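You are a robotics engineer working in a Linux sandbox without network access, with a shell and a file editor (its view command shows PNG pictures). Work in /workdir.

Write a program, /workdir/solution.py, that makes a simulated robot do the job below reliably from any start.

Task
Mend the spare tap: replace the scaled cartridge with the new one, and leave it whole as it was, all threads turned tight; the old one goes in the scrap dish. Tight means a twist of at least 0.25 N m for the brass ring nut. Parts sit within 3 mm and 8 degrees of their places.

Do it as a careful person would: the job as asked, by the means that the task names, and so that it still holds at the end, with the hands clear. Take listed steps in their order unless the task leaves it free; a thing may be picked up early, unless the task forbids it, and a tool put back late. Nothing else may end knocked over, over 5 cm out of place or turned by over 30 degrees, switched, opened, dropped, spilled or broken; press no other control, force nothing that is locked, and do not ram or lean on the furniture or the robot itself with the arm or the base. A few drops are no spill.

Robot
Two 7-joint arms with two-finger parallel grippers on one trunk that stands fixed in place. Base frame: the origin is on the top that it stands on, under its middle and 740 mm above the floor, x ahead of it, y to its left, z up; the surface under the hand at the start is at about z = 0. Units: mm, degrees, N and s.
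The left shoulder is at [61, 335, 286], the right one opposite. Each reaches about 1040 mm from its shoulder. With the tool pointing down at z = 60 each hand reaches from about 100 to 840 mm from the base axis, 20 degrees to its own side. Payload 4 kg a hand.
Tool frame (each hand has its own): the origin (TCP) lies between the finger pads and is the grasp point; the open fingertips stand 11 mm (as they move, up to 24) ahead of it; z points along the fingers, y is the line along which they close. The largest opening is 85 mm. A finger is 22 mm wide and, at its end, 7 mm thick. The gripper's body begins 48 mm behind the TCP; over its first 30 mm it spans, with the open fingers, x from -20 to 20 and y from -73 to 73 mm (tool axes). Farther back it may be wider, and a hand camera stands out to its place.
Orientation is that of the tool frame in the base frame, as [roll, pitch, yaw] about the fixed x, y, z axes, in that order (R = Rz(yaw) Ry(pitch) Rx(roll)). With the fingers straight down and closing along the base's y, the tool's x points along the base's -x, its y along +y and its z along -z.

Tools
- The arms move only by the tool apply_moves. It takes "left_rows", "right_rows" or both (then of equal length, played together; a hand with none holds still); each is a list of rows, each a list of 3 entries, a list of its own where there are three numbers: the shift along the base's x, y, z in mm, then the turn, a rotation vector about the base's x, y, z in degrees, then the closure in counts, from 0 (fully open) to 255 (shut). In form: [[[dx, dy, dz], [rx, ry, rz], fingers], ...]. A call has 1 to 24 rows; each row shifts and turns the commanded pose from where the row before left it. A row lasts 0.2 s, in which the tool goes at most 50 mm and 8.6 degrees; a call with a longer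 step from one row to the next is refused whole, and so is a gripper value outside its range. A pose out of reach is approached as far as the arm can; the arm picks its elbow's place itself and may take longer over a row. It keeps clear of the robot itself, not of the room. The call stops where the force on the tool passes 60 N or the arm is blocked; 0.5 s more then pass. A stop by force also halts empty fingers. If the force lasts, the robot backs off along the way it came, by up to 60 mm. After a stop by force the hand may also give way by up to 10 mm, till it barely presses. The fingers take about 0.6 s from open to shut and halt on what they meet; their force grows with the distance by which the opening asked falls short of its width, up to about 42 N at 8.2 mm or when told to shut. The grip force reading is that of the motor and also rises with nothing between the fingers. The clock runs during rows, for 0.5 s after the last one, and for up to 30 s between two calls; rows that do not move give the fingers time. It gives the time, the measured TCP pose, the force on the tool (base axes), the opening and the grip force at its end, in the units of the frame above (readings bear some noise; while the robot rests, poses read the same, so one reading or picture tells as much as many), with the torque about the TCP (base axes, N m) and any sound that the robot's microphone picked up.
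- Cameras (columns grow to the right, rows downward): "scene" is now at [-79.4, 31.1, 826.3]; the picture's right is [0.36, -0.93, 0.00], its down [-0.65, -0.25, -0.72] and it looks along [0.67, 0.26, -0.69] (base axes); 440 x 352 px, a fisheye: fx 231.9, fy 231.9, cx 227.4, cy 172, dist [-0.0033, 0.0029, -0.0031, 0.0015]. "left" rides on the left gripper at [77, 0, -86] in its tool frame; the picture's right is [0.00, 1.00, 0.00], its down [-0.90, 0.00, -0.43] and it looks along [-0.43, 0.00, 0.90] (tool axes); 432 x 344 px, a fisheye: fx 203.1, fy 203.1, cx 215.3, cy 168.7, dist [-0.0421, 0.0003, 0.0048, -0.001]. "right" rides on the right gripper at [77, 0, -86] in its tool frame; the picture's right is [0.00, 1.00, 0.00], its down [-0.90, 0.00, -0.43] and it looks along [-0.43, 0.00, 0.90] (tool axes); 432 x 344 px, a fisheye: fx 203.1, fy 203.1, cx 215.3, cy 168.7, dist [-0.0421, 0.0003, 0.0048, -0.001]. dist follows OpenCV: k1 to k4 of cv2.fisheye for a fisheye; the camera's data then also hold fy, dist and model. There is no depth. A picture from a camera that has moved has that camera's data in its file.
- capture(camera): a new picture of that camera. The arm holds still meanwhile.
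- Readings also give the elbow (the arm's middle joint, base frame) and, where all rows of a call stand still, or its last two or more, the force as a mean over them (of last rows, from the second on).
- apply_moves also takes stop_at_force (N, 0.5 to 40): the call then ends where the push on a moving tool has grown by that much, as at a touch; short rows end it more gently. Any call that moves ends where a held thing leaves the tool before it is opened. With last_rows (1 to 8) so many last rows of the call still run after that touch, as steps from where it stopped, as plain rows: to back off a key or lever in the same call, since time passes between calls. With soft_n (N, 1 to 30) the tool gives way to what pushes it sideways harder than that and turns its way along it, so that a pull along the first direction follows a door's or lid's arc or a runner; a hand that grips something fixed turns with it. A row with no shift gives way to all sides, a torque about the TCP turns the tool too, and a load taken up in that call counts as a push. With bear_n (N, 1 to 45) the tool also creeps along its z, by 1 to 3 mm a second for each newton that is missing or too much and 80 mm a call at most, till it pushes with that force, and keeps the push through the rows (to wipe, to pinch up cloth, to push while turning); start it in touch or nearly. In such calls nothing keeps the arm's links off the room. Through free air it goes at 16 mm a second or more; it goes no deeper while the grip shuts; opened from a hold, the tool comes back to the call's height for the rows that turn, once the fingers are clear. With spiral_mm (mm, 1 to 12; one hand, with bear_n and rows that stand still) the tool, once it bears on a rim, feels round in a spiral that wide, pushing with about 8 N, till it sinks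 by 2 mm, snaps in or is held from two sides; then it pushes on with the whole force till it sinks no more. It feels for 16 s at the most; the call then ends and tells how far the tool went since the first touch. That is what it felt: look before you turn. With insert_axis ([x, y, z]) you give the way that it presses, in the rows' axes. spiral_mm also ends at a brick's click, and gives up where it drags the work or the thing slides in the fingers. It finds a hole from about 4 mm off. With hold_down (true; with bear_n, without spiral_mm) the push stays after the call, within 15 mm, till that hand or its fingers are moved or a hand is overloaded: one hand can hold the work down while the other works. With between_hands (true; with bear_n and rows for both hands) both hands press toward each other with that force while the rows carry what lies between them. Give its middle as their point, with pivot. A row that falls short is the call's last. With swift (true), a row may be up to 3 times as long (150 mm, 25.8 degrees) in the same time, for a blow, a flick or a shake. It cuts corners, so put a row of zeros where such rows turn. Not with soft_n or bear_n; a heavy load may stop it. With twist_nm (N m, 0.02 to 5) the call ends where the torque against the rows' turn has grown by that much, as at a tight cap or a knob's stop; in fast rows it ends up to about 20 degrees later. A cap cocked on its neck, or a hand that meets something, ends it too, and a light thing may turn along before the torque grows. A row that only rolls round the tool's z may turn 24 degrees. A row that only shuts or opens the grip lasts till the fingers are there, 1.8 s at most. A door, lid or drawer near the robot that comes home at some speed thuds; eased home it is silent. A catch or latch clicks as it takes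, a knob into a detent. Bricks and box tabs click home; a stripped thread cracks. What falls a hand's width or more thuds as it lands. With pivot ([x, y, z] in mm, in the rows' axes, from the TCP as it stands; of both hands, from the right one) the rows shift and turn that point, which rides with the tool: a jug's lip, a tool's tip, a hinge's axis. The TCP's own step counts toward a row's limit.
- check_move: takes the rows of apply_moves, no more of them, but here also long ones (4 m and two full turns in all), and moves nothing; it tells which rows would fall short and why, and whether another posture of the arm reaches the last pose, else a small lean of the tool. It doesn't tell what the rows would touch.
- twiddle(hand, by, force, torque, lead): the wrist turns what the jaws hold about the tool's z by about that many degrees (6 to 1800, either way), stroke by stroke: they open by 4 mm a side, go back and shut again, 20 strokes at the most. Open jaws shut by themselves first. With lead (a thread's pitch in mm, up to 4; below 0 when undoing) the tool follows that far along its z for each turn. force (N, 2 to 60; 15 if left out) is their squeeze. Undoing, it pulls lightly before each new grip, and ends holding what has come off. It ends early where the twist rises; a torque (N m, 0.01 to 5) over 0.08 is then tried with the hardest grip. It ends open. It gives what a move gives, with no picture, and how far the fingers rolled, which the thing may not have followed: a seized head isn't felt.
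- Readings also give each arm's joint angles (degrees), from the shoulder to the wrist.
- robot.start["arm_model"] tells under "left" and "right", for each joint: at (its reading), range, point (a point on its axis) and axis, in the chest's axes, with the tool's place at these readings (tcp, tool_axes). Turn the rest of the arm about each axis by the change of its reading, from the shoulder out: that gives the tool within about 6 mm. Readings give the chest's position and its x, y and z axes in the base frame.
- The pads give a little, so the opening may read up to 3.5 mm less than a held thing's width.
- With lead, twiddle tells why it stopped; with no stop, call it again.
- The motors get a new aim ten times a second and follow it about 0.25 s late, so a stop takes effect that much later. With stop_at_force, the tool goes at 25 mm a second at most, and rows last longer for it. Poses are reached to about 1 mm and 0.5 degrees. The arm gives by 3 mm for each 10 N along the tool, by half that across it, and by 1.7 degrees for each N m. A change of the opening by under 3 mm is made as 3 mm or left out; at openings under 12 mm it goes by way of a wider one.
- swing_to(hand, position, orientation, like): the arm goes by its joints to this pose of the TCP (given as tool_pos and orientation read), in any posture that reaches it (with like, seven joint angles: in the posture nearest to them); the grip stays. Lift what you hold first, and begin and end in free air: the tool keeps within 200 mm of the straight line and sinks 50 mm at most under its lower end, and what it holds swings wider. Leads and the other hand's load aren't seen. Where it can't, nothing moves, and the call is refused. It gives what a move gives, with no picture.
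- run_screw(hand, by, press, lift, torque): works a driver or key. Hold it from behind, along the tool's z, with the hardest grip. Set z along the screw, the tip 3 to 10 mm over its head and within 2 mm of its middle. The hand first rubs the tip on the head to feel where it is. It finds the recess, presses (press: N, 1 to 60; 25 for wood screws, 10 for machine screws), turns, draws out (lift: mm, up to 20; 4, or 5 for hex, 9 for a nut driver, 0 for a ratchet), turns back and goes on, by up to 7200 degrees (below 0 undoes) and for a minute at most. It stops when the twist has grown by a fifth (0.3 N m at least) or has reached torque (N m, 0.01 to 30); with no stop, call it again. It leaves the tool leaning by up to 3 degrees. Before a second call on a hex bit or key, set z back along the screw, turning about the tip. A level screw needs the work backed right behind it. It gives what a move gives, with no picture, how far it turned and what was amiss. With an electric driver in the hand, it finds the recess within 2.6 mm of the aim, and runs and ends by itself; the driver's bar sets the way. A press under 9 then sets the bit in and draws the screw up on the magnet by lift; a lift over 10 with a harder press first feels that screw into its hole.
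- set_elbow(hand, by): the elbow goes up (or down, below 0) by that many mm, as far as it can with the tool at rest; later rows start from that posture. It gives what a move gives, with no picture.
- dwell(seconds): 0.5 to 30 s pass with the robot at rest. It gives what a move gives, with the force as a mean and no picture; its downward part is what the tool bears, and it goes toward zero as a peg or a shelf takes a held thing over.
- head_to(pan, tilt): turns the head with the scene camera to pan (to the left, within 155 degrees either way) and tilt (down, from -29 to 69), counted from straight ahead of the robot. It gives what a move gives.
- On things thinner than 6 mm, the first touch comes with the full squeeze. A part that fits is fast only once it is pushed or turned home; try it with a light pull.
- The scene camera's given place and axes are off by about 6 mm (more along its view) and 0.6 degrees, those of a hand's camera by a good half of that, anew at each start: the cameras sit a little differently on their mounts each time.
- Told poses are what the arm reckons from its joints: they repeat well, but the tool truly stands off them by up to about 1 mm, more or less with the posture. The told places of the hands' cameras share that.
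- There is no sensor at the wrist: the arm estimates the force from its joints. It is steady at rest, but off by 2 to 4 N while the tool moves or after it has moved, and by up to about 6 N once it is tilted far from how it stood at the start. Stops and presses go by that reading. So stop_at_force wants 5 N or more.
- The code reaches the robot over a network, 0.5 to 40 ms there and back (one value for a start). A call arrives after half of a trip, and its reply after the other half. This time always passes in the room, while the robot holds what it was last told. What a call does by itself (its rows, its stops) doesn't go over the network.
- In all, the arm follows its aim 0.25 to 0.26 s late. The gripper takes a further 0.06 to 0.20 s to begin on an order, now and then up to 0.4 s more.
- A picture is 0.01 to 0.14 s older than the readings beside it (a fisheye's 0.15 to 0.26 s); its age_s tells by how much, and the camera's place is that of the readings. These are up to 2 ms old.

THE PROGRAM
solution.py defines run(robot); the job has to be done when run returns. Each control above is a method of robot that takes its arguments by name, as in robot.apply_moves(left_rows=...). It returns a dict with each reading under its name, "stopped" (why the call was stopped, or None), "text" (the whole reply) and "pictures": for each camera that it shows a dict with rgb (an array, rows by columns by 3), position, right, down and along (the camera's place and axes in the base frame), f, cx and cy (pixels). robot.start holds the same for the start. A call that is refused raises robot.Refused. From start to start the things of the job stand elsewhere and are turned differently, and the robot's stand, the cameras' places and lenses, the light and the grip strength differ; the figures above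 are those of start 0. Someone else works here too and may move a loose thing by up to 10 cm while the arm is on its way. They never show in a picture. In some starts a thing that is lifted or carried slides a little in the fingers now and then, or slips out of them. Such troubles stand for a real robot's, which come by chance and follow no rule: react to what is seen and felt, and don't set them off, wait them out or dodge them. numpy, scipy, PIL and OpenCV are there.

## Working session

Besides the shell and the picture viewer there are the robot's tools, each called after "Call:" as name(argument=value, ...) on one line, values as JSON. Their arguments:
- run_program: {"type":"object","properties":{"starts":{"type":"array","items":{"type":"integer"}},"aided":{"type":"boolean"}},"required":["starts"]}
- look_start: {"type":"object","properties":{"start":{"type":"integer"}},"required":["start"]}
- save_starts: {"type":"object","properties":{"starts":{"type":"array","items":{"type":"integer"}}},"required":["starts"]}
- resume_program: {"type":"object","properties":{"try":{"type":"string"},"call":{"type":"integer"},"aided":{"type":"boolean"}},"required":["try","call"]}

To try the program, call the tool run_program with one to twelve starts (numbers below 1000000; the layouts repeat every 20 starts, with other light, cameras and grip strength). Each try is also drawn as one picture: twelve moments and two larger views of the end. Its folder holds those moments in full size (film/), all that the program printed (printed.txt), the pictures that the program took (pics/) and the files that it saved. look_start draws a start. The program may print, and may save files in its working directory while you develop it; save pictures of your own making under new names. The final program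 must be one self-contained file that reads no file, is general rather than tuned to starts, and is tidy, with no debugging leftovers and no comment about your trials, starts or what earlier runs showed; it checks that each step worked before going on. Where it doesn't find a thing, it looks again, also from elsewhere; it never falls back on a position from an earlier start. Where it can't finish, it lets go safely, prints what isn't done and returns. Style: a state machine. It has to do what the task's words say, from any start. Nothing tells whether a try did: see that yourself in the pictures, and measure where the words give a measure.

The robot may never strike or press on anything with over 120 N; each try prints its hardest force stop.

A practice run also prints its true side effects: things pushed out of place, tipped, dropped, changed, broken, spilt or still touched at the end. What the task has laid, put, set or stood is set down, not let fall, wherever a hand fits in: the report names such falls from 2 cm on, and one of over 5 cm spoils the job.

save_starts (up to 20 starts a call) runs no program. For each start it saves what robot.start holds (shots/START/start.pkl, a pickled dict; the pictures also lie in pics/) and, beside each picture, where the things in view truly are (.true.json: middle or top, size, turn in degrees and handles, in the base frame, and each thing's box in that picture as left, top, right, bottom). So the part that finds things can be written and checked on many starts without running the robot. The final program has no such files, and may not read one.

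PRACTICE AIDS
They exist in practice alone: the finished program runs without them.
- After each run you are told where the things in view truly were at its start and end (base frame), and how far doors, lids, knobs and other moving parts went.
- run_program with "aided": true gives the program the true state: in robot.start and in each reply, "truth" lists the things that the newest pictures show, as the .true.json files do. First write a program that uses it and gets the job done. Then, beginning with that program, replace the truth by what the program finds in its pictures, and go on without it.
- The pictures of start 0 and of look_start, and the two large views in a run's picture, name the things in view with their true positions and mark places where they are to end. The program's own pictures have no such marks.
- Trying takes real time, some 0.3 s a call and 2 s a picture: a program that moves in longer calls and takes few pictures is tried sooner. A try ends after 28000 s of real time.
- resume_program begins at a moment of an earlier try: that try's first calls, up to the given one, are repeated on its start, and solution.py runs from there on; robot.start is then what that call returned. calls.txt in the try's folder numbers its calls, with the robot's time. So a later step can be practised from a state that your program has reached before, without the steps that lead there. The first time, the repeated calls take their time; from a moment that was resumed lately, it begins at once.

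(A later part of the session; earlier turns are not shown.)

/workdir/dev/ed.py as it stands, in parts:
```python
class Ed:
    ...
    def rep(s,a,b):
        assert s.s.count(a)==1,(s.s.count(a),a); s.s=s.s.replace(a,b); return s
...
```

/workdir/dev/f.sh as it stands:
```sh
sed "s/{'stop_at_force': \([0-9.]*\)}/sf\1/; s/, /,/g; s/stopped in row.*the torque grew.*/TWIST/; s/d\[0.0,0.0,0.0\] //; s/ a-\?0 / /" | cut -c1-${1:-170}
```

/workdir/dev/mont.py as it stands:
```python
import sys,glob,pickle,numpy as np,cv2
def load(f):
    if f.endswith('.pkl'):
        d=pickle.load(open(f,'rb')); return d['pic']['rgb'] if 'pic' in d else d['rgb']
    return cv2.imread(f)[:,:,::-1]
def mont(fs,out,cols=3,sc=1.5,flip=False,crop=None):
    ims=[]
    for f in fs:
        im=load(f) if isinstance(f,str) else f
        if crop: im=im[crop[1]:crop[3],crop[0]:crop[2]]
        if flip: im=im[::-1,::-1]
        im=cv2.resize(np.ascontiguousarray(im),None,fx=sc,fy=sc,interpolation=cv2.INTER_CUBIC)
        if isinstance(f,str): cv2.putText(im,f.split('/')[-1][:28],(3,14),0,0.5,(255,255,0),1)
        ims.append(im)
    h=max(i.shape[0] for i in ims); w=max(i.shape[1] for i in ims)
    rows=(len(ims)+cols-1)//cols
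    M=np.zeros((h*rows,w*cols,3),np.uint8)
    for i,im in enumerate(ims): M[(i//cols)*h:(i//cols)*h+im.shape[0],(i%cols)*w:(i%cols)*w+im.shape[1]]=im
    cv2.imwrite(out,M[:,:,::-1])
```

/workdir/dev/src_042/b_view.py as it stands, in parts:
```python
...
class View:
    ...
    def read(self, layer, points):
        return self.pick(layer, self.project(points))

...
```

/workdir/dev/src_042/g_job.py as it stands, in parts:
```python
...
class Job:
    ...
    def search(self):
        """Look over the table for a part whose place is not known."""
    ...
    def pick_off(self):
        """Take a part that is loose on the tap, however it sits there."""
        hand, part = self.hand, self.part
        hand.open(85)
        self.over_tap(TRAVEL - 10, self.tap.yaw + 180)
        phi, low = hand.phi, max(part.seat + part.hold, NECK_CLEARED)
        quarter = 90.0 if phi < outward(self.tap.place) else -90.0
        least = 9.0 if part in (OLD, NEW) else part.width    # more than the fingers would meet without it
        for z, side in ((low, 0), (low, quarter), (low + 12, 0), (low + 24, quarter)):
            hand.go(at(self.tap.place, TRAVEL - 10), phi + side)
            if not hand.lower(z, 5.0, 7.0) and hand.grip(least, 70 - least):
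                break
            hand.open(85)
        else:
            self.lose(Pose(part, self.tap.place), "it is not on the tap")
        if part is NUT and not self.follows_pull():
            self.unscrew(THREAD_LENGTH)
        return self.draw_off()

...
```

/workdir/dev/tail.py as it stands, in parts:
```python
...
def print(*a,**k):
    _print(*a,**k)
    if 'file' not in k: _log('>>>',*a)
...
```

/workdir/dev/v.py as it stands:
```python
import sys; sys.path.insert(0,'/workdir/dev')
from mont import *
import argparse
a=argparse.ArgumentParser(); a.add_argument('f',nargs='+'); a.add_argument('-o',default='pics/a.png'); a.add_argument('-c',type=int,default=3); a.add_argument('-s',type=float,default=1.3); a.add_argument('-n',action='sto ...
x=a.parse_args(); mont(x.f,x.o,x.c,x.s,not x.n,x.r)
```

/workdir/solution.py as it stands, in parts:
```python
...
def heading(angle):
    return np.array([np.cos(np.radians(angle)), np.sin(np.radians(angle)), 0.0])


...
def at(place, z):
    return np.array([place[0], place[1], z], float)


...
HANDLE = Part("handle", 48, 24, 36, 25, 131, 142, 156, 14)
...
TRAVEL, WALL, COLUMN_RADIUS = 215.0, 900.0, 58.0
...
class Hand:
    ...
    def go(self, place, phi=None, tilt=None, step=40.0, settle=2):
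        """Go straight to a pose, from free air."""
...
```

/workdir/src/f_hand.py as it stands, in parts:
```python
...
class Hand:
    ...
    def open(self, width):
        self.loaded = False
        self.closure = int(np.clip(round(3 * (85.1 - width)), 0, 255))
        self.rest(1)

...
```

```bash
cd /workdir; cat src/d_parts.py
```

```text
# ---------------------------------------------------------------- loose things

@dataclass(frozen=True)
class Part:
    name: str
    width: float    # of its round body
    length: float   # of that body
    height: float   # in all
    hold: float     # the TCP's height over its foot
    seat: float     # its foot's height in the whole tap
    entered: float  # with its foot below this height it has found its way on
    crown: float    # the height, in the whole tap, at which the fingertips meet it
    span: float     # their opening for that


HANDLE = Part("handle", 48, 24, 36, 25, 131, 142, 156, 14)
DOME = Part("dome cover", 52, 38, 38, 32, 92, 108, 128.5, 30)
NUT = Part("ring nut", 47, 26, 26, 25, 96, 110, 122, 30)
OLD = Part("scaled cartridge", 35, 40, 66, 49.5, 80, 96, 146, 0)
NEW = Part("new cartridge", 35, 40, 66, 44, 80, 96, 146, 0)

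THREAD_PITCH, THREAD_LENGTH = 1.5, 4.5
LEVER_LENGTH, LEVER_WIDTH, LEVER_TOP = 93.0, 22.0, 167.0
LEVER_GRIP = np.array([80.0, 0.0, 18.0])    # from the middle of the hub
DISH_SIZE, DISH_RIM, DISH_FLOOR = (130.0, 110.0), 25.0, 4.0


@dataclass
class Pose:
    """Where a part rests: the point under its body, its yaw, and its roll from upright about that yaw."""
    part: Part
    ground: np.ndarray
    yaw: float = 0.0
    roll: float = 0.0
    score: float = 1.0
    evidence: np.ndarray = None    # what the views so far say for each of its ways

    def ways(self):
        """The part in this place in each way that it may rest."""
        return [replace(self, roll=roll, yaw=float(yaw)) for roll in LOOKS[self.part].marks
                for yaw in (range(0, 360, 15) if roll % 180 or self.part is HANDLE else [0])]

    @property
    def lying(self):
        return self.roll % 180 != 0

    @property
    def middle(self):
        return self.ground + UP * (self.part.width if self.lying else self.part.length) / 2

    @property
    def axes(self):
        propped = 0.0 if self.part is not HANDLE or self.roll == 0 else 9.0 if self.lying else -6.0
        return turn("z", self.yaw) @ turn("y", propped) @ turn("x", self.roll)

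    def endwise(self, phi):
        """Whether jaws at this phi close along the axis of a lying part."""
        return self.lying and abs(heading(phi) @ heading(self.yaw)) > 0.7

    def askew(self, phi):
        """By how much jaws at this phi are out of square with a lying part."""
        return abs(wrap(4 * (phi - self.yaw))) / 4 if self.lying else 0.0

    def thickness(self, phi):
        """What the jaws close on."""
        if not self.endwise(phi):
            return self.part.width
        return self.part.length if self.part is HANDLE else self.part.height

    @property
    def hold(self):
        """The TCP's height over the ground.  The old cartridge is taken low down, as its roll is hard to see."""
        if self.lying or self.part is OLD and self.ground[2] < OLD.seat:
            return self.part.width / 2 + 10
        return self.part.hold

    @property
    def top(self):
        return self.ground[2] + (self.part.width if self.lying else self.part.height)

    def grip(self, phi, tilt):
        """Where the TCP goes to hold the part with the tool at these angles."""
        thickness = self.thickness(phi)
        middle = self.points(UP * thickness / 2) if self.endwise(phi) else self.middle
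        depth = self.ground[2] + self.hold - self.middle[2]
        return middle - max(depth, fingertip(thickness) - 6 if tilt else 0) * tool_axes(phi, tilt)[:, 2]

    def matches(self, other):
        """Whether a grip that suits one pose suits the other."""
        turned = abs(wrap(self.yaw - other.yaw)) if self.lying or self.part is HANDLE else 0.0
        return self.roll == other.roll and turned < 20 and apart(self.ground, other.ground) < 12

    def points(self, local):
        """Points given from the part's foot in its own axes."""
        return self.middle + (local - UP * self.part.length / 2) @ self.axes.T


@dataclass
class Grip:
    """A way to take a part from the table."""
    phi: float
    tilt: float = 0.0
    slack: float = 30.0     # by how much the jaws open wider than the part
    second: float = None    # the roll to a second grip that centres the part; None for a makeshift grip

    def opening(self, pose):
        return min(pose.thickness(self.phi) + pose.askew(self.phi) / 2 + self.slack, 85.0)

    def likeness(self, other):
        steps = [wrap(2 * (self.phi - other.phi)) / 60, (self.tilt - other.tilt) / 30, (self.slack - other.slack) / 20]
        return float(np.exp(-np.sum(np.square(steps))))


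@dataclass
class Dish:
    place: np.ndarray
    yaw: float


def find_dish(views):
    """The red dish, or None."""
    red = table_layer(views, "red", DISH_RIM - 5)
    score, middle, yaw = find_rectangle(red, 1.0 - red, DISH_SIZE, 9.0)
    return Dish(at(middle, DISH_FLOOR), yaw) if score > 0.35 else None


def holds_something(view, dish):
    """Whether a patch of the dish's floor is covered."""
    points = TABLE.points(DISH_FLOOR + 12)[TABLE.box(dish.place, dish.yaw, np.array(DISH_SIZE) - 40)]
    return (view.read(view.red, points) < 0.3).sum() * TABLE.cell ** 2 > 400


def ring(radius, z):
    return np.array([radius * heading(angle) + z * UP for angle in range(0, 360, 12)])


def lathe(*profile):
    """Points on a turned surface, from its (radius, height) profile going up the outside, with their normals."""
    points, normals = [], []
    for (r0, z0), (r1, z1) in zip(profile, profile[1:]):
        points += [ring(r0, z0), ring(r1, z1)]
        normals += [ring(z1 - z0, r0 - r1) / np.hypot(r1 - r0, z1 - z0)] * 2
    return np.concatenate(points), np.concatenate(normals)


@dataclass
class Looks:
    """What tells a part in a picture."""
    colour: str         # a colour class of View
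    marks: dict         # for each roll that it can rest in: a layer of View, points where it is high and where low
    body: tuple         # from lathe
    extras: tuple = ()  # more convex pieces in that colour
    holes: tuple = ()   # convex pieces that may show any colour
    mirror: bool = False


LEVER = np.array([(x, y, z + rise) for x, z in ((22, 15), (LEVER_LENGTH, 30))
                  for y in (-11, 11) for rise in (0, 5)], float)
HUB = lathe((0, 0), (24, 0), (24, 18), (22, 21), (14, 23), (0, 24))
CAP = lathe((0, 0), (26, 0), (26, 27), (23, 33), (13, 38))
CARTRIDGE = lathe((0, 0), (17.5, 0), (17.5, 40), (0, 40))
STEM = (np.vstack([ring(12, 40), ring(12, 48)]), np.vstack([ring(4.5, 48), ring(4.5, 66)]))
DOTS = ("ruddy", ring(0.8, 23.3) + [0, -DOTS_APART / 2, 0], ring(0.8, 23.3) + [0, DOTS_APART / 2, 0])
CAP_HOLE, NUT_HOLE = ("shade", ring(16, 37), ring(10, 38)), (ring(15, 26), ring(10, 26))
PALE_STEM = ("grey", np.vstack([ring(7, 46), ring(2, 57)])[::2], ring(15, 30))
LOOKS = {
    HANDLE: Looks("grey", {0: DOTS, 90: None, 180: None, 270: None}, HUB, (LEVER,), mirror=True),
    DOME: Looks("grey", {0: CAP_HOLE, 90: None, 180: CAP_HOLE}, CAP, holes=(ring(14, 38),), mirror=True),
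    NUT: Looks("brass", {0: ("shade", *NUT_HOLE), 90: None, 180: ("brass", *NUT_HOLE)},
               lathe((0, 0), (23.5, 0), (23.5, 26), (0, 26)), holes=(ring(13.5, 26),)),
    OLD: Looks("mottled", {0: None, 90: None}, CARTRIDGE, STEM),
    NEW: Looks("blue", {0: PALE_STEM, 90: PALE_STEM}, CARTRIDGE, holes=STEM),
}


def colour_at(view, part, points, floor):
    """How much these points show of a part's colour.

    The plate's rim and shadows are grey too, but dimmer than chrome.
    """
    colour = view.read(getattr(view, LOOKS[part].colour), points)
    if LOOKS[part].mirror:
        plate = morph(floor == PLATE_TOP, cv2.MORPH_DILATE, 20)[TABLE.index(points)]
        colour[plate] *= ramp(view.read(view.light, points)[plate] / view.wood_light, 0.6, 0.9)
    return colour


class Patch:
    """A piece of a picture laid on a level plane, where a part's outline is tried against its colour."""

    LEVEL, RADIUS, CELL, RIM = 20.0, 135.0, 1.25, 11.0
    TRUST = 0.15    # the most that earlier knowledge adds to a score

    def __init__(self, view, part, middle, hidden, floor):
        self.view, self.looks = view, LOOKS[part]
        self.grid = Grid(middle - self.RADIUS, middle + self.RADIUS, self.CELL)
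        points = self.grid.points(self.LEVEL)
        seen = view.shows(points) & ~hidden[TABLE.index(points)]
        colour = colour_at(view, part, points, floor)
        self.shown, self.inside, self.outside = (
            np.where(seen, colour, np.float32(unseen)) for unseen in (0, 0.65, 0.15))

    def paint(self, pieces, rim=0.0):
        """A mask of what these convex pieces cover, and of a rim round them."""
        eye, mask = self.view.place, np.zeros(self.inside.shape, np.uint8)
        for piece in pieces:
            flat = eye + (piece - eye) * ((self.LEVEL - eye[2]) / (piece[:, 2:] - eye[2]))
            hull = cv2.convexHull(np.rint((flat[:, :2] - self.grid.low)[:, ::-1] * 16 / self.CELL).astype(np.int32))
            cv2.fillConvexPoly(mask, hull, 1, cv2.LINE_8, 4)
            if rim:
                cv2.polylines(mask, [hull], True, 1, int(2 * rim / self.CELL), cv2.LINE_8, 4)
        return mask

    def cover(self, pose):
        """Masks of where the part would show its colour in this pose, and of its surroundings."""
        looks = self.looks
        body = pose.points(looks.body[0])
        if looks.mirror:    # where chrome mirrors the table it looks like the table
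            normals, rays = looks.body[1] @ pose.axes.T, body - self.view.place
            facing = (rays * normals).sum(axis=1)
            upward = rays[:, 2] - 2 * facing * normals[:, 2] > -0.25 * np.linalg.norm(rays, axis=1)
            body = body[(facing < 0) & (upward | (looks.body[1][:, 2] < -0.9))]
        pieces = [body] + [pose.points(piece) for piece in looks.extras]
        cover, holes = self.paint(pieces), self.paint([pose.points(piece) for piece in looks.holes])
        return cover if pose.lying else cover & ~holes, self.paint(pieces, self.RIM) & ~cover & ~holes

    def score(self, pose):
        """How well this pose explains the picture, from 0 to 1."""
        cover, around = self.cover(pose)
        marked = 0.4
        if self.looks.marks[pose.roll]:
            layer, *spots = self.looks.marks[pose.roll]
            high, low = self.view.read(getattr(self.view, layer), pose.points(np.array(spots)))
            marked = float(np.tanh(np.maximum(high - low, 0) / 0.4).mean())
        outline = cv2.mean(self.inside, cover)[0] * (1 - cv2.mean(self.outside, around)[0]) ** 2
        return outline * ramp(cv2.mean(self.shown, cover)[0], 0.05, 0.35) * (0.7 + 0.3 * marked)

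    def refine(self, pose, steps, spin=0.0):
        """Shift the pose while its score grows, and turn it by spin degrees for each mm of a step."""
        best = self.score(pose)
        moves = [(heading(angle), 0.0) for angle in range(0, 360, 90)]
        if spin and (pose.lying or pose.part is HANDLE):
            moves += [(np.zeros(3), spin), (np.zeros(3), -spin)]
        for step in steps:
            for _ in range(4):
                tries = [replace(pose, ground=pose.ground + step * shift, yaw=pose.yaw + step * turned)
                         for shift, turned in moves]
                scores = [self.score(other) for other in tries]
                if max(scores) <= best:
                    break
                best, pose = max(scores), tries[np.argmax(scores)]
        return replace(pose, score=best)

    def sight(self, seed, expected):
        """The pose near the seed that best suits this picture and, if it lies as expected, what was known before."""
        poses = [self.refine(way, (5, 2.5)) for way in seed.ways()]
        bonus = np.zeros(len(poses))
        if expected:
            known = expected.evidence
            if known is None:
                known = np.array([expected.matches(way) for way in expected.ways()], float)
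            bonus = np.maximum(self.TRUST + 0.8 * (known - known.max()), 0)
            bonus *= [apart(pose.ground, expected.ground) < 12 for pose in poses]
        for roll in self.looks.marks:
            k = np.argmax(bonus + [pose.score - (pose.roll != roll) for pose in poses])
            poses[k] = self.refine(poses[k], (2.5, 1.2, 0.6), 2.0)
        evidence = bonus + [pose.score for pose in poses]
        best = poses[evidence.argmax()]
        return replace(best, score=evidence.max(), evidence=evidence)


def blobs(view, part, hidden, within, floor):
    """Places on the table where the part's colour stands out from what is around it."""
    points = TABLE.points(Patch.LEVEL)
    colour = colour_at(view, part, points, floor) * (view.shows(points) & ~hidden)
    spread = part.width / 4 / TABLE.cell
    peak = (blur(colour, 1.2 * spread) - 1.5 * blur(colour, 3 * spread)) * within
    for _ in range(4):
        cell = np.unravel_index(peak.argmax(), peak.shape)
        if peak[cell] < 0.03:
            return
        yield points[cell]
        peak[TABLE.disc(points[cell], 30)] = 0


def find_poses(view, part, hidden, within, floor, expected=None):
    """The poses of a part that the picture may show, with their scores.

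    hidden, within and floor are layers on TABLE: what something else covers in this view,
    where to look, and how high a part would rest.
    """
    seeds = [expected] if expected else []
    for blob in blobs(view, part, hidden, within, floor):
        rise = floor[TABLE.index(blob)] + part.width / 2 - Patch.LEVEL
        ground = at(blob + (view.place - blob) * rise / (view.place[2] - Patch.LEVEL), floor[TABLE.index(blob)])
        if not expected or apart(ground, expected.ground) > 10:
            seeds.append(Pose(part, ground))
    return [Patch(view, part, seed.ground, hidden, floor).sight(seed, expected) for seed in seeds]


def changed(view, before):
    """The cells of TABLE near which two views from the same place differ."""
    points = TABLE.points(Patch.LEVEL)
    steps = [view.read(getattr(view, name), points) - before.read(getattr(before, name), points)
             for name in ("shade", "ruddy", "sallow")]
    change = sum(np.abs(step - blur(step, 10)) for step in steps)
    return blur(change, 2.5) > 0.1
```

```bash
cd /workdir; export PYTHONPATH=dev:$PYTHONPATH; rm -f pics/a.png; python3 dev/v.py runs/043_start438/v0{32,42,44,47,53,55}*.pkl -c 3 -s 1.3
```

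```text
(no output)
```

View /workdir/pics/a.png

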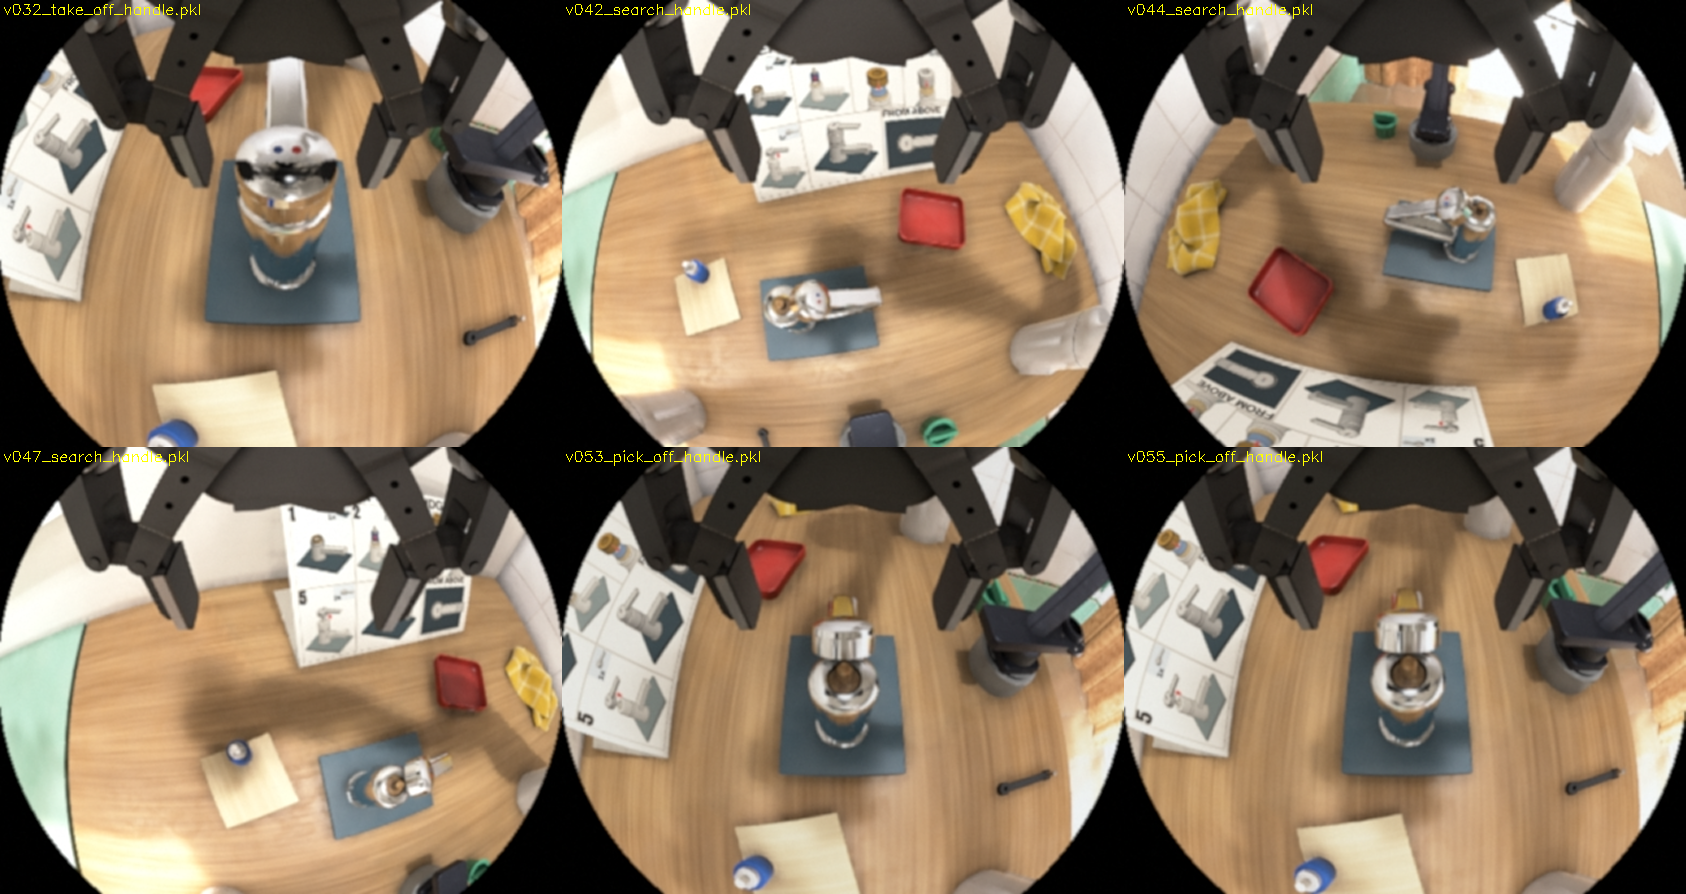

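```bash
cd /workdir; python3 - <<'E'
import re,glob,numpy as np
for f in sorted(glob.glob('runs/0[1-4]*/log.txt')):
    L=open(f).read().split('\n'); tap=None
    for i,l in enumerate(L):
        m=re.search(r'TAP moved \S+ \[(\S+), (\S+)\]',l)
        if m: tap=np.array([float(m[1]),float(m[2])])
        m=re.match(r'>>> (\w+) \((handle)\): the part slipped',l)
        if m:
            inj=any('INJECTED SLIP' in x for x in L[i-3:i])
            p=re.search(r' p \[(\S+), (\S+), (\S+)\]',L[i-1])
            t=next((x for x in L[i:] if 'TRUE handle' in x),'')
            q=re.search(r'\[(\S+), (\S+), (\S+)\] yaw (\S+) tilt (\S+)',t)
            if not(p and q and tap is not None): continue
            p=np.array([float(x) for x in p.groups()]); c=np.array([float(x) for x in q.groups()])
            if np.hypot(*(p[:2]-tap))<60 or c[2]>60: print(f[5:17],m[1],'inj' if inj else 'NAT','hand',np.round(p[:2]-tap),p[2],'->',round(np.hypot(*(c[:2]-tap))),c[2],'tilt',c[4])
E
```

```text
025_start101 park inj hand [-3. 12.] 214.9 -> 125 12.0 tilt 174.0
025_start112 take_off inj hand [0. 2.] 200.9 -> 38 125.0 tilt 72.0
027_start101 park inj hand [ 10. -21.] 214.6 -> 61 115.0 tilt 44.0
027_start115 take_off inj hand [-0. -0.] 193.2 -> 36 146.0 tilt 16.0
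027_start117 take_off inj hand [-0. -0.] 193.7 -> 34 150.0 tilt 0.0
029_start308 offer NAT hand [-42.  -7.] 214.7 -> 182 12.0 tilt 174.0
031_start315 take_off inj hand [ 0. -0.] 214.7 -> 37 145.0 tilt 20.0
031_start337 take_off inj hand [1. 1.] 193.9 -> 36 147.0 tilt 12.0
032_start315 take_off inj hand [ 0. -0.] 214.7 -> 38 126.0 tilt 72.0
032_start351 offer NAT hand [-5. -7.] 214.6 -> 76 24.0 tilt 174.0
035_start408 take_off NAT hand [0. 0.] 215.3 -> 154 12.0 tilt 174.0
043_start435 take_off inj hand [0. 0.] 214.8 -> 40 125.0 tilt 71.0
043_start437 take_off inj hand [-1.  0.] 215.2 -> 37 125.0 tilt 72.0
043_start438 take_off inj hand [-0.  0.] 193.5 -> 67 114.0 tilt 41.0
043_start445 take_off inj hand [-0. -0.] 214.6 -> 32 125.0 tilt 74.0
```

```bash
cd /workdir; python3 - <<'E'
import re,glob,numpy as np,collections
C=collections.Counter(); n=0
for f in sorted(glob.glob('runs/0[2-4]*/printed.txt')):
    import os
    d=os.path.dirname(f); s=open(d+'/solution.py').read()
    if re.search(r'DEV_EXTRA=[1-9]',s) or 'RESUME' in s: continue
    n+=1; t=open(f).read()
    sl=re.findall(r'(\w+) \((\w+)[^)]*\): the part slipped',t)
    if sl: print(d[5:],sl,'OK' if 'mended' in t else 'FAIL')
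    elif 'mended' not in t: print(d[5:],'FAIL no slip')
print(n)
E
```

```text
021_start1 FAIL no slip
021_start3 FAIL no slip
021_start8 FAIL no slip
022_start1 FAIL no slip
022_start3 FAIL no slip
022_start8 FAIL no slip
023_start11 FAIL no slip
024_start101 [('take_off', 'ring')] FAIL
024_start106 [('park', 'ring'), ('fetch', 'ring')] OK
024_start107 [('take_off', 'ring')] OK
024_start109 [('take_off', 'scaled')] FAIL
024_start111 FAIL no slip
024_start112 [('offer', 'ring'), ('park', 'ring'), ('park', 'ring')] FAIL
024_start115 [('take_off', 'scaled')] FAIL
024_start119 [('fetch', 'handle')] OK
026_start16 FAIL no slip
026_start18 FAIL no slip
026_start200 FAIL no slip
026_start202 FAIL no slip
026_start203 FAIL no slip
026_start204 FAIL no slip
026_start206 FAIL no slip
026_start207 FAIL no slip
026_start208 FAIL no slip
026_start213 FAIL no slip
026_start214 FAIL no slip
026_start5 FAIL no slip
028_start304 [('fetch', 'ring')] OK
028_start307 [('fetch', 'ring'), ('fetch', 'handle')] OK
028_start310 FAIL no slip
029_start302 [('park', 'handle')] FAIL
029_start308 [('offer', 'handle')] OK
030_start302 [('take_off', 'scaled'), ('fetch', 'new'), ('fetch', 'handle')] OK
030_start315 [('offer', 'new'), ('fetch', 'ring'), ('fetch', 'ring')] FAIL
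030_start316 [('park', 'handle'), ('fetch', 'new')] OK
030_start325 [('fetch', 'ring')] OK
035_start401 [('fetch', 'handle')] OK
035_start404 [('park', 'ring'), ('stand_up', 'ring')] OK
035_start405 [('park', 'ring'), ('fetch', 'ring')] OK
035_start407 [('park', 'dome')] OK
035_start408 [('take_off', 'handle')] OK
035_start410 [('offer', 'dome'), ('offer', 'dome'), ('fetch', 'dome'), ('park', 'dome')] OK
035_start411 [('fetch', 'ring'), ('fetch', 'ring'), ('fetch', 'ring')] OK
036_start413 [('take_off', 'ring')] OK
036_start419 [('park', 'handle'), ('park', 'handle'), ('hand_over', 'handle'), ('park', 'handle')] OK
037_start403 [('park', 'handle'), ('park', 'ring')] FAIL
037_start427 [('fetch', 'ring')] OK
037_start429 [('take_off', 'ring')] OK
98
```

```bash
cd /workdir; cat dev/resume.py; sed -n 38,46p runs/043_start438/calls.txt | cut -c1-150; for r in 043_start435 043_start437 043_start445; do echo $r; grep -A28 "take_off (handle): the part slipped" runs/$r/log.txt | grep -E "TRUE|pick_off:handle d\[0.0, 0.0, 0.0\] a0 g255" | bash dev/f.sh 140 | uniq;  grep -A60 "take_off (handle): the part slipped" runs/$r/log.txt | grep -E "pick_off:handle d\[0.0, 0.0, 0.0\] a0 g255|TRUE" | bash dev/f.sh 140 | uniq | tail -5; done
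```

```text
import glob as _gl
def resume_job(robot,f):
    import os
    r=os.path.dirname(f); L=lambda x:_pk.load(open(x,'rb')); d=L(f); st=L(r+'/start.pkl')
    j=Job(_Robot(robot)); _S['job']=j; j.hand.mount=d['mount']
    V=lambda x:View(L(x)['pic'],L(x)['hand'],d['mount'])
    j.views=[View(st['pictures']['scene'])]+[View(st['pictures'][h],hand_state(st,h)) for h in('left','right')]
    j.surveyed=dict(zip(LOOKOUTS,[V(x) for x in sorted(_gl.glob(r+'/v*survey*.pkl'))[-4:]]))
    j.tap=Tap(*d['tap']); j.dish=Dish(*d['dish'])
    j.table=Table([*j.views,*j.surveyed.values(),*[V(x) for x in sorted(_gl.glob(r+'/v*calib*.pkl'))[-5:][:2]]],j.tap)
    P={p.name:p for p in(HANDLE,DOME,NUT,OLD,NEW)}; K={x:x for x in(FITTED,PERCHED,HELD,SCRAPPED,LOST)}
    j.where={P[k]:Pose(P[k],*w) if isinstance(w,tuple) else K[w] for k,w in d['where'].items()}; j.part=P[d['part']]
    j.held=Pose(j.part,np.zeros(3)); j.clear_view=j.recover
    return j
def run(robot):
    j=resume_job(robot,RESUME)
    try: j.run()
    finally: print('real',round(_tm.time()-_S['t0']),'calls',_S['n'])
38 59.8 s apply_moves
39 60.7 s apply_moves
40 61.4 s apply_moves
41 62.7 s apply_moves
42 65.8 s apply_moves
43 65.8 s capture
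44 72.6 s apply_moves
45 72.6 s capture
46 78.4 s apply_moves
043_start435
   TRUE handle [208.0,16.0,125.0] yaw -120.0 tilt 71
57 99 pick_off:handle g255  p [234.4,47.3,157.0] F [-1.7,1.4,1.3] Tz 0.14 w 9.9 j [56,25,-13,-17]  ['heard: thud']
57 99 pick_off:handle g255  p [234.4,47.3,157.0] F [-1.7,1.4,1.3] Tz 0.14 w 9.9 j [56,25,-13,-17]  ['heard: thud']
61 108 pick_off:handle g255  p [233.5,45.5,155.1] F [-2.6,-2.1,2.0] Tz 0.32 w 9.9 j [40,29,-35,60]  
65 116 pick_off:handle g255  p [234.1,46.6,169.7] F [-1.8,0.6,4.7] Tz 0.24 w 0.0 j [54,24,-14,-17]  
69 124 pick_off:handle g255  p [234.5,46.0,180.3] F [0.6,-0.7,1.2] Tz 0.03 w 0.0 j [40,27,-35,62]  
   TRUE handle [245.0,-75.0,24.0] yaw -146.0 tilt 90
043_start437
   TRUE handle [394.0,-111.0,125.0] yaw -82.0 tilt 72
56 104 pick_off:handle g255  p [379.5,-75.1,157.4] F [-2.8,2.2,5.6] Tz -0.05 w 9.9 j [28,25,-14,63]  
56 104 pick_off:handle g255  p [379.5,-75.1,157.4] F [-2.8,2.2,5.6] Tz -0.05 w 9.9 j [28,25,-14,63]  
60 113 pick_off:handle g255  p [381.0,-75.1,155.5] F [-0.4,3.5,-0.4] Tz 0.1 w 9.9 j [41,24,5,-17]  
64 122 pick_off:handle g255  p [380.8,-75.8,170.0] F [0.8,1.1,1.8] Tz 0.11 w 0.0 j [27,24,-15,62]  
68 129 pick_off:handle g255  p [380.5,-76.2,179.6] F [-0.1,0.3,0.2] Tz 0.2 w 0.0 j [41,22,4,-18]  
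   TRUE handle [279.0,-193.0,18.0] yaw -37.0 tilt 0
043_start445
   TRUE handle [430.0,-7.0,125.0] yaw -107.0 tilt 74
56 100 pick_off:handle g255  p [436.4,26.3,159.6] F [2.6,1.0,3.5] Tz 0.06 w 10.0 j [39,36,-7,31]  
56 100 pick_off:handle g255  p [436.4,26.3,159.6] F [2.6,1.0,3.5] Tz 0.06 w 10.0 j [39,36,-7,31]  
60 110 pick_off:handle g255  p [435.8,25.6,155.5] F [2.0,4.6,-0.1] Tz -0.09 w 10.0 j [51,36,14,-47]  
64 118 pick_off:handle g255  p [436.0,25.5,170.5] F [2.2,0.0,4.0] Tz -0.04 w 0.0 j [38,35,-8,30]  
68 126 pick_off:handle g255  p [436.9,25.3,179.3] F [1.2,1.3,0.7] Tz 0.04 w 0.0 j [52,35,15,-47]  
   TRUE handle [345.0,-18.0,19.0] yaw -30.0 tilt 165
```

```bash
cd /workdir; python3 - <<'E'
import sys; sys.path.insert(0,'dev')
from ed import Ed
with Ed('src/g_job.py') as e:
    e.rep('''        for z, side in ((low, 0), (low, quarter), (low + 12, 0), (low + 24, quarter)):
            hand.go(at(self.tap.place, TRAVEL - 10), phi + side)
''','''        tries = [(0, low, 0), (0, low, quarter), (0, low + 12, 0), (0, low + 24, quarter)]
        if part is HANDLE:    # its lever may have tipped it onto the spout
            tries.insert(1, (40, low - 16, 0))
        for ahead, z, side in tries:
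            hand.go(at(self.tap.place + ahead * heading(self.tap.yaw), TRAVEL - 10), phi + side)
''')
E
dev/build.sh dev 0 resume.py; echo "RESUME='/workdir/runs/043_start438/v042_search_handle.pkl'" >> solution.py
```

```text
1755 solution.py
```

Call:
resume_program(try="043_start438", call=41, aided=true)

```text
start 438: the program ran to its end; ended at 636 s after 357 calls; force stops 0; side effects: none; picture: runs/044_start438/film.png
truly, at the start (base frame, mm): spare mixer tap middle [230.0, 44.0, 52.0], turned -90.0 degrees; new cartridge middle [323.0, 254.0, 41.0], turned 90.0 degrees; chrome dome cover middle [230.0, 79.0, 111.0], turned -90.0 degrees; mixer handle middle [230.0, 44.0, 149.0], turned -90.0 degrees; scrap dish top [362.0, -189.0, 4.0], turned -109.0 degrees; spare tap leaflet middle [570.0, -68.0, 133.0], turned -86.0 degrees; scrap dish middle [362.0, -189.0, 13.0], turned -109.0 degrees; cartridge board middle [281.0, 251.0, 4.0], turned -77.0 degrees
truly, at the end (base frame, mm): spare mixer tap middle [230.0, 44.0, 52.0], turned -90.0 degrees; new cartridge middle [230.0, 79.0, 113.0], turned 22.0 degrees; chrome dome cover middle [230.0, 79.0, 111.0], turned -175.0 degrees; mixer handle middle [230.0, 44.0, 149.0], turned -90.0 degrees; scaled cartridge middle [363.0, -188.0, 37.0], turned -153.0 degrees; scrap dish top [362.0, -188.0, 4.0], turned -109.0 degrees; cartridge board middle [281.0, 251.0, 4.0], turned -77.0 degrees; mill crank middle [-15.0, 175.0, 13.0], turned -178.0 degrees; coarse filter middle [-15.0, -105.0, 30.0], turned -96.0 degrees; spare tap leaflet middle [570.0, -68.0, 133.0], turned -86.0 degrees; scrap dish middle [362.0, -188.0, 13.0], turned -109.0 degrees
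The ring nut took a twist of 0.54 N m.
The tap is mended.
real 1217 calls 357
```

```bash
cd /workdir; grep -nE "pick_off|park:handle|TRUE handle" runs/044_start438/log.txt | head -42 | bash dev/f.sh 170
```

```text
6:   TRUE handle [230.0,12.0,114.0] yaw -90.0 tilt 41
10:   TRUE handle [230.0,12.0,114.0] yaw -90.0 tilt 41
13:   TRUE handle [230.0,12.0,114.0] yaw -90.0 tilt 41
16:   TRUE handle [230.0,12.0,114.0] yaw -90.0 tilt 41
18:14 95 pick_off:handle g0  p [330.6,190.2,329.5] F [1.3,-1.3,-0.2] Tz -0.11 w 84.6 j [54,43,-24,100]  
19:15 98 pick_off:handle d[-100.4,-110.8,-114.5] a-81 g0  p [230.5,78.8,215.4] F [1.7,-0.1,1.6] Tz 0.09 w 84.6 j [60,24,-10,18]  
20:   TRUE handle [230.0,12.0,114.0] yaw -90.0 tilt 41
22:17 99 pick_off:handle d[-0.5,0.2,-10.4] g0  p [229.3,79.0,205.5] F [0.5,-1.2,1.1] Tz 0.2 w 85.0 j [61,24,-10,18]  
23:   TRUE handle [230.0,12.0,114.0] yaw -90.0 tilt 41
25:19 100 pick_off:handle d[1.1,0.6,-0.5] g0  p [231.0,79.3,204.1] F [-0.4,0.1,1.5] Tz 0.11 w 84.6 j [60,24,-10,18]  
26:20 103 pick_off:handle d[0.0,0.0,-48.1] g0 sf7.0 p [230.8,79.4,156.2] F [1.5,-1.1,3.1] Tz -0.1 w 84.6 j [61,28,-8,18]  
27:21 104 pick_off:handle g255  p [230.2,79.5,156.0] F [-1.2,-0.4,2.7] Tz -0.1 w 10.1 j [61,28,-8,18]  
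28:22 106 pick_off:handle g0  p [231.1,79.3,156.2] F [0.3,-1.3,0.7] Tz -0.17 w 84.6 j [61,28,-8,18]  
29:23 107 pick_off:handle d[-1.0,-39.7,48.8] g0  p [230.1,40.4,205.5] F [1.2,1.2,0.3] Tz -0.07 w 84.6 j [58,20,-9,21]  
30:24 110 pick_off:handle d[0.0,0.0,-65.5] g0 sf7.0 p [230.0,40.3,138.8] F [-1.0,0.2,2.0] Tz -0.06 w 84.6 j [59,26,-9,19]  
31:25 112 pick_off:handle g255  p [230.6,39.7,139.1] F [-1.6,-0.9,1.9] Tz -0.1 w 48.0 j [59,26,-9,19]  
32:26 114 pick_off:handle d[0.0,0.0,16.0] g255 sf22 p [230.1,40.4,155.6] F [-0.7,-1.1,-2.2] Tz -0.14 w 48.0 j [59,24,-9,20]  
33:27 115 pick_off:handle d[0.0,0.0,59.4] g255  p [229.9,40.2,215.2] F [0.2,-1.0,-2.1] Tz -0.17 w 48.0 j [58,19,-10,20]  
34:29 118 park:handle d[129.0,-240.1,-0.1] a-75 g255  p [359.0,-200.9,214.5] F [0.3,1.6,-0.8] Tz -0.11 w 48.0 j [34,9,12,-6]  
35:30 120 park:handle d[103.2,-192.1,-0.1] a-60 g255  p [462.3,-392.2,214.5] F [0.0,-0.1,-1.3] Tz 0.13 w 48.0 j [16,20,33,-23]  
36:31 122 park:handle d[25.8,-48.0,-0.0] a-15 g255  p [487.8,-439.9,214.6] F [1.3,-0.3,0.4] Tz -0.06 w 48.0 j [10,25,36,-29]  
37:32 124 park:handle d[0.2,-0.1,-149.6] g255  p [487.5,-439.8,65.6] F [-0.5,1.0,0.8] Tz -0.08 w 48.0 j [5,39,29,-20]  
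38:33 129 park:handle d[0.0,0.0,-47.7] g255 sf6.0 p [487.9,-439.2,25.9] F [-0.9,-0.1,3.0] Tz -0.01 w 48.0 j [3,43,26,-17] STOP 
39:34 130 park:handle d[0.0,0.0,-25.9] g255 sf6.0 p [487.9,-439.2,25.5] F [0.3,-0.1,0.5] Tz 0.02 w 47.6 j [2,43,26,-17] STOP 
40:35 131 park:handle g64  p [487.9,-440.0,25.4] F [1.0,0.7,-0.4] Tz -0.07 w 64.0 j [3,43,26,-17]  
41:36 133 park:handle d[0.0,0.0,189.6] g64  p [487.9,-440.7,215.7] F [1.4,-1.3,-1.6] Tz -0.13 w 64.0 j [10,25,36,-29]  
342:   TRUE handle [476.0,-422.0,18.0] yaw 122.0 tilt 0
347:   TRUE handle [476.0,-422.0,18.0] yaw 122.0 tilt 0
352:   TRUE handle [476.0,-422.0,18.0] yaw 122.0 tilt 0
357:   TRUE handle [476.0,-422.0,18.0] yaw 122.0 tilt 0
377:   TRUE handle [230.0,45.0,150.0] yaw -90.0 tilt 0
387:   TRUE handle [230.0,45.0,150.0] yaw -90.0 tilt 0
```

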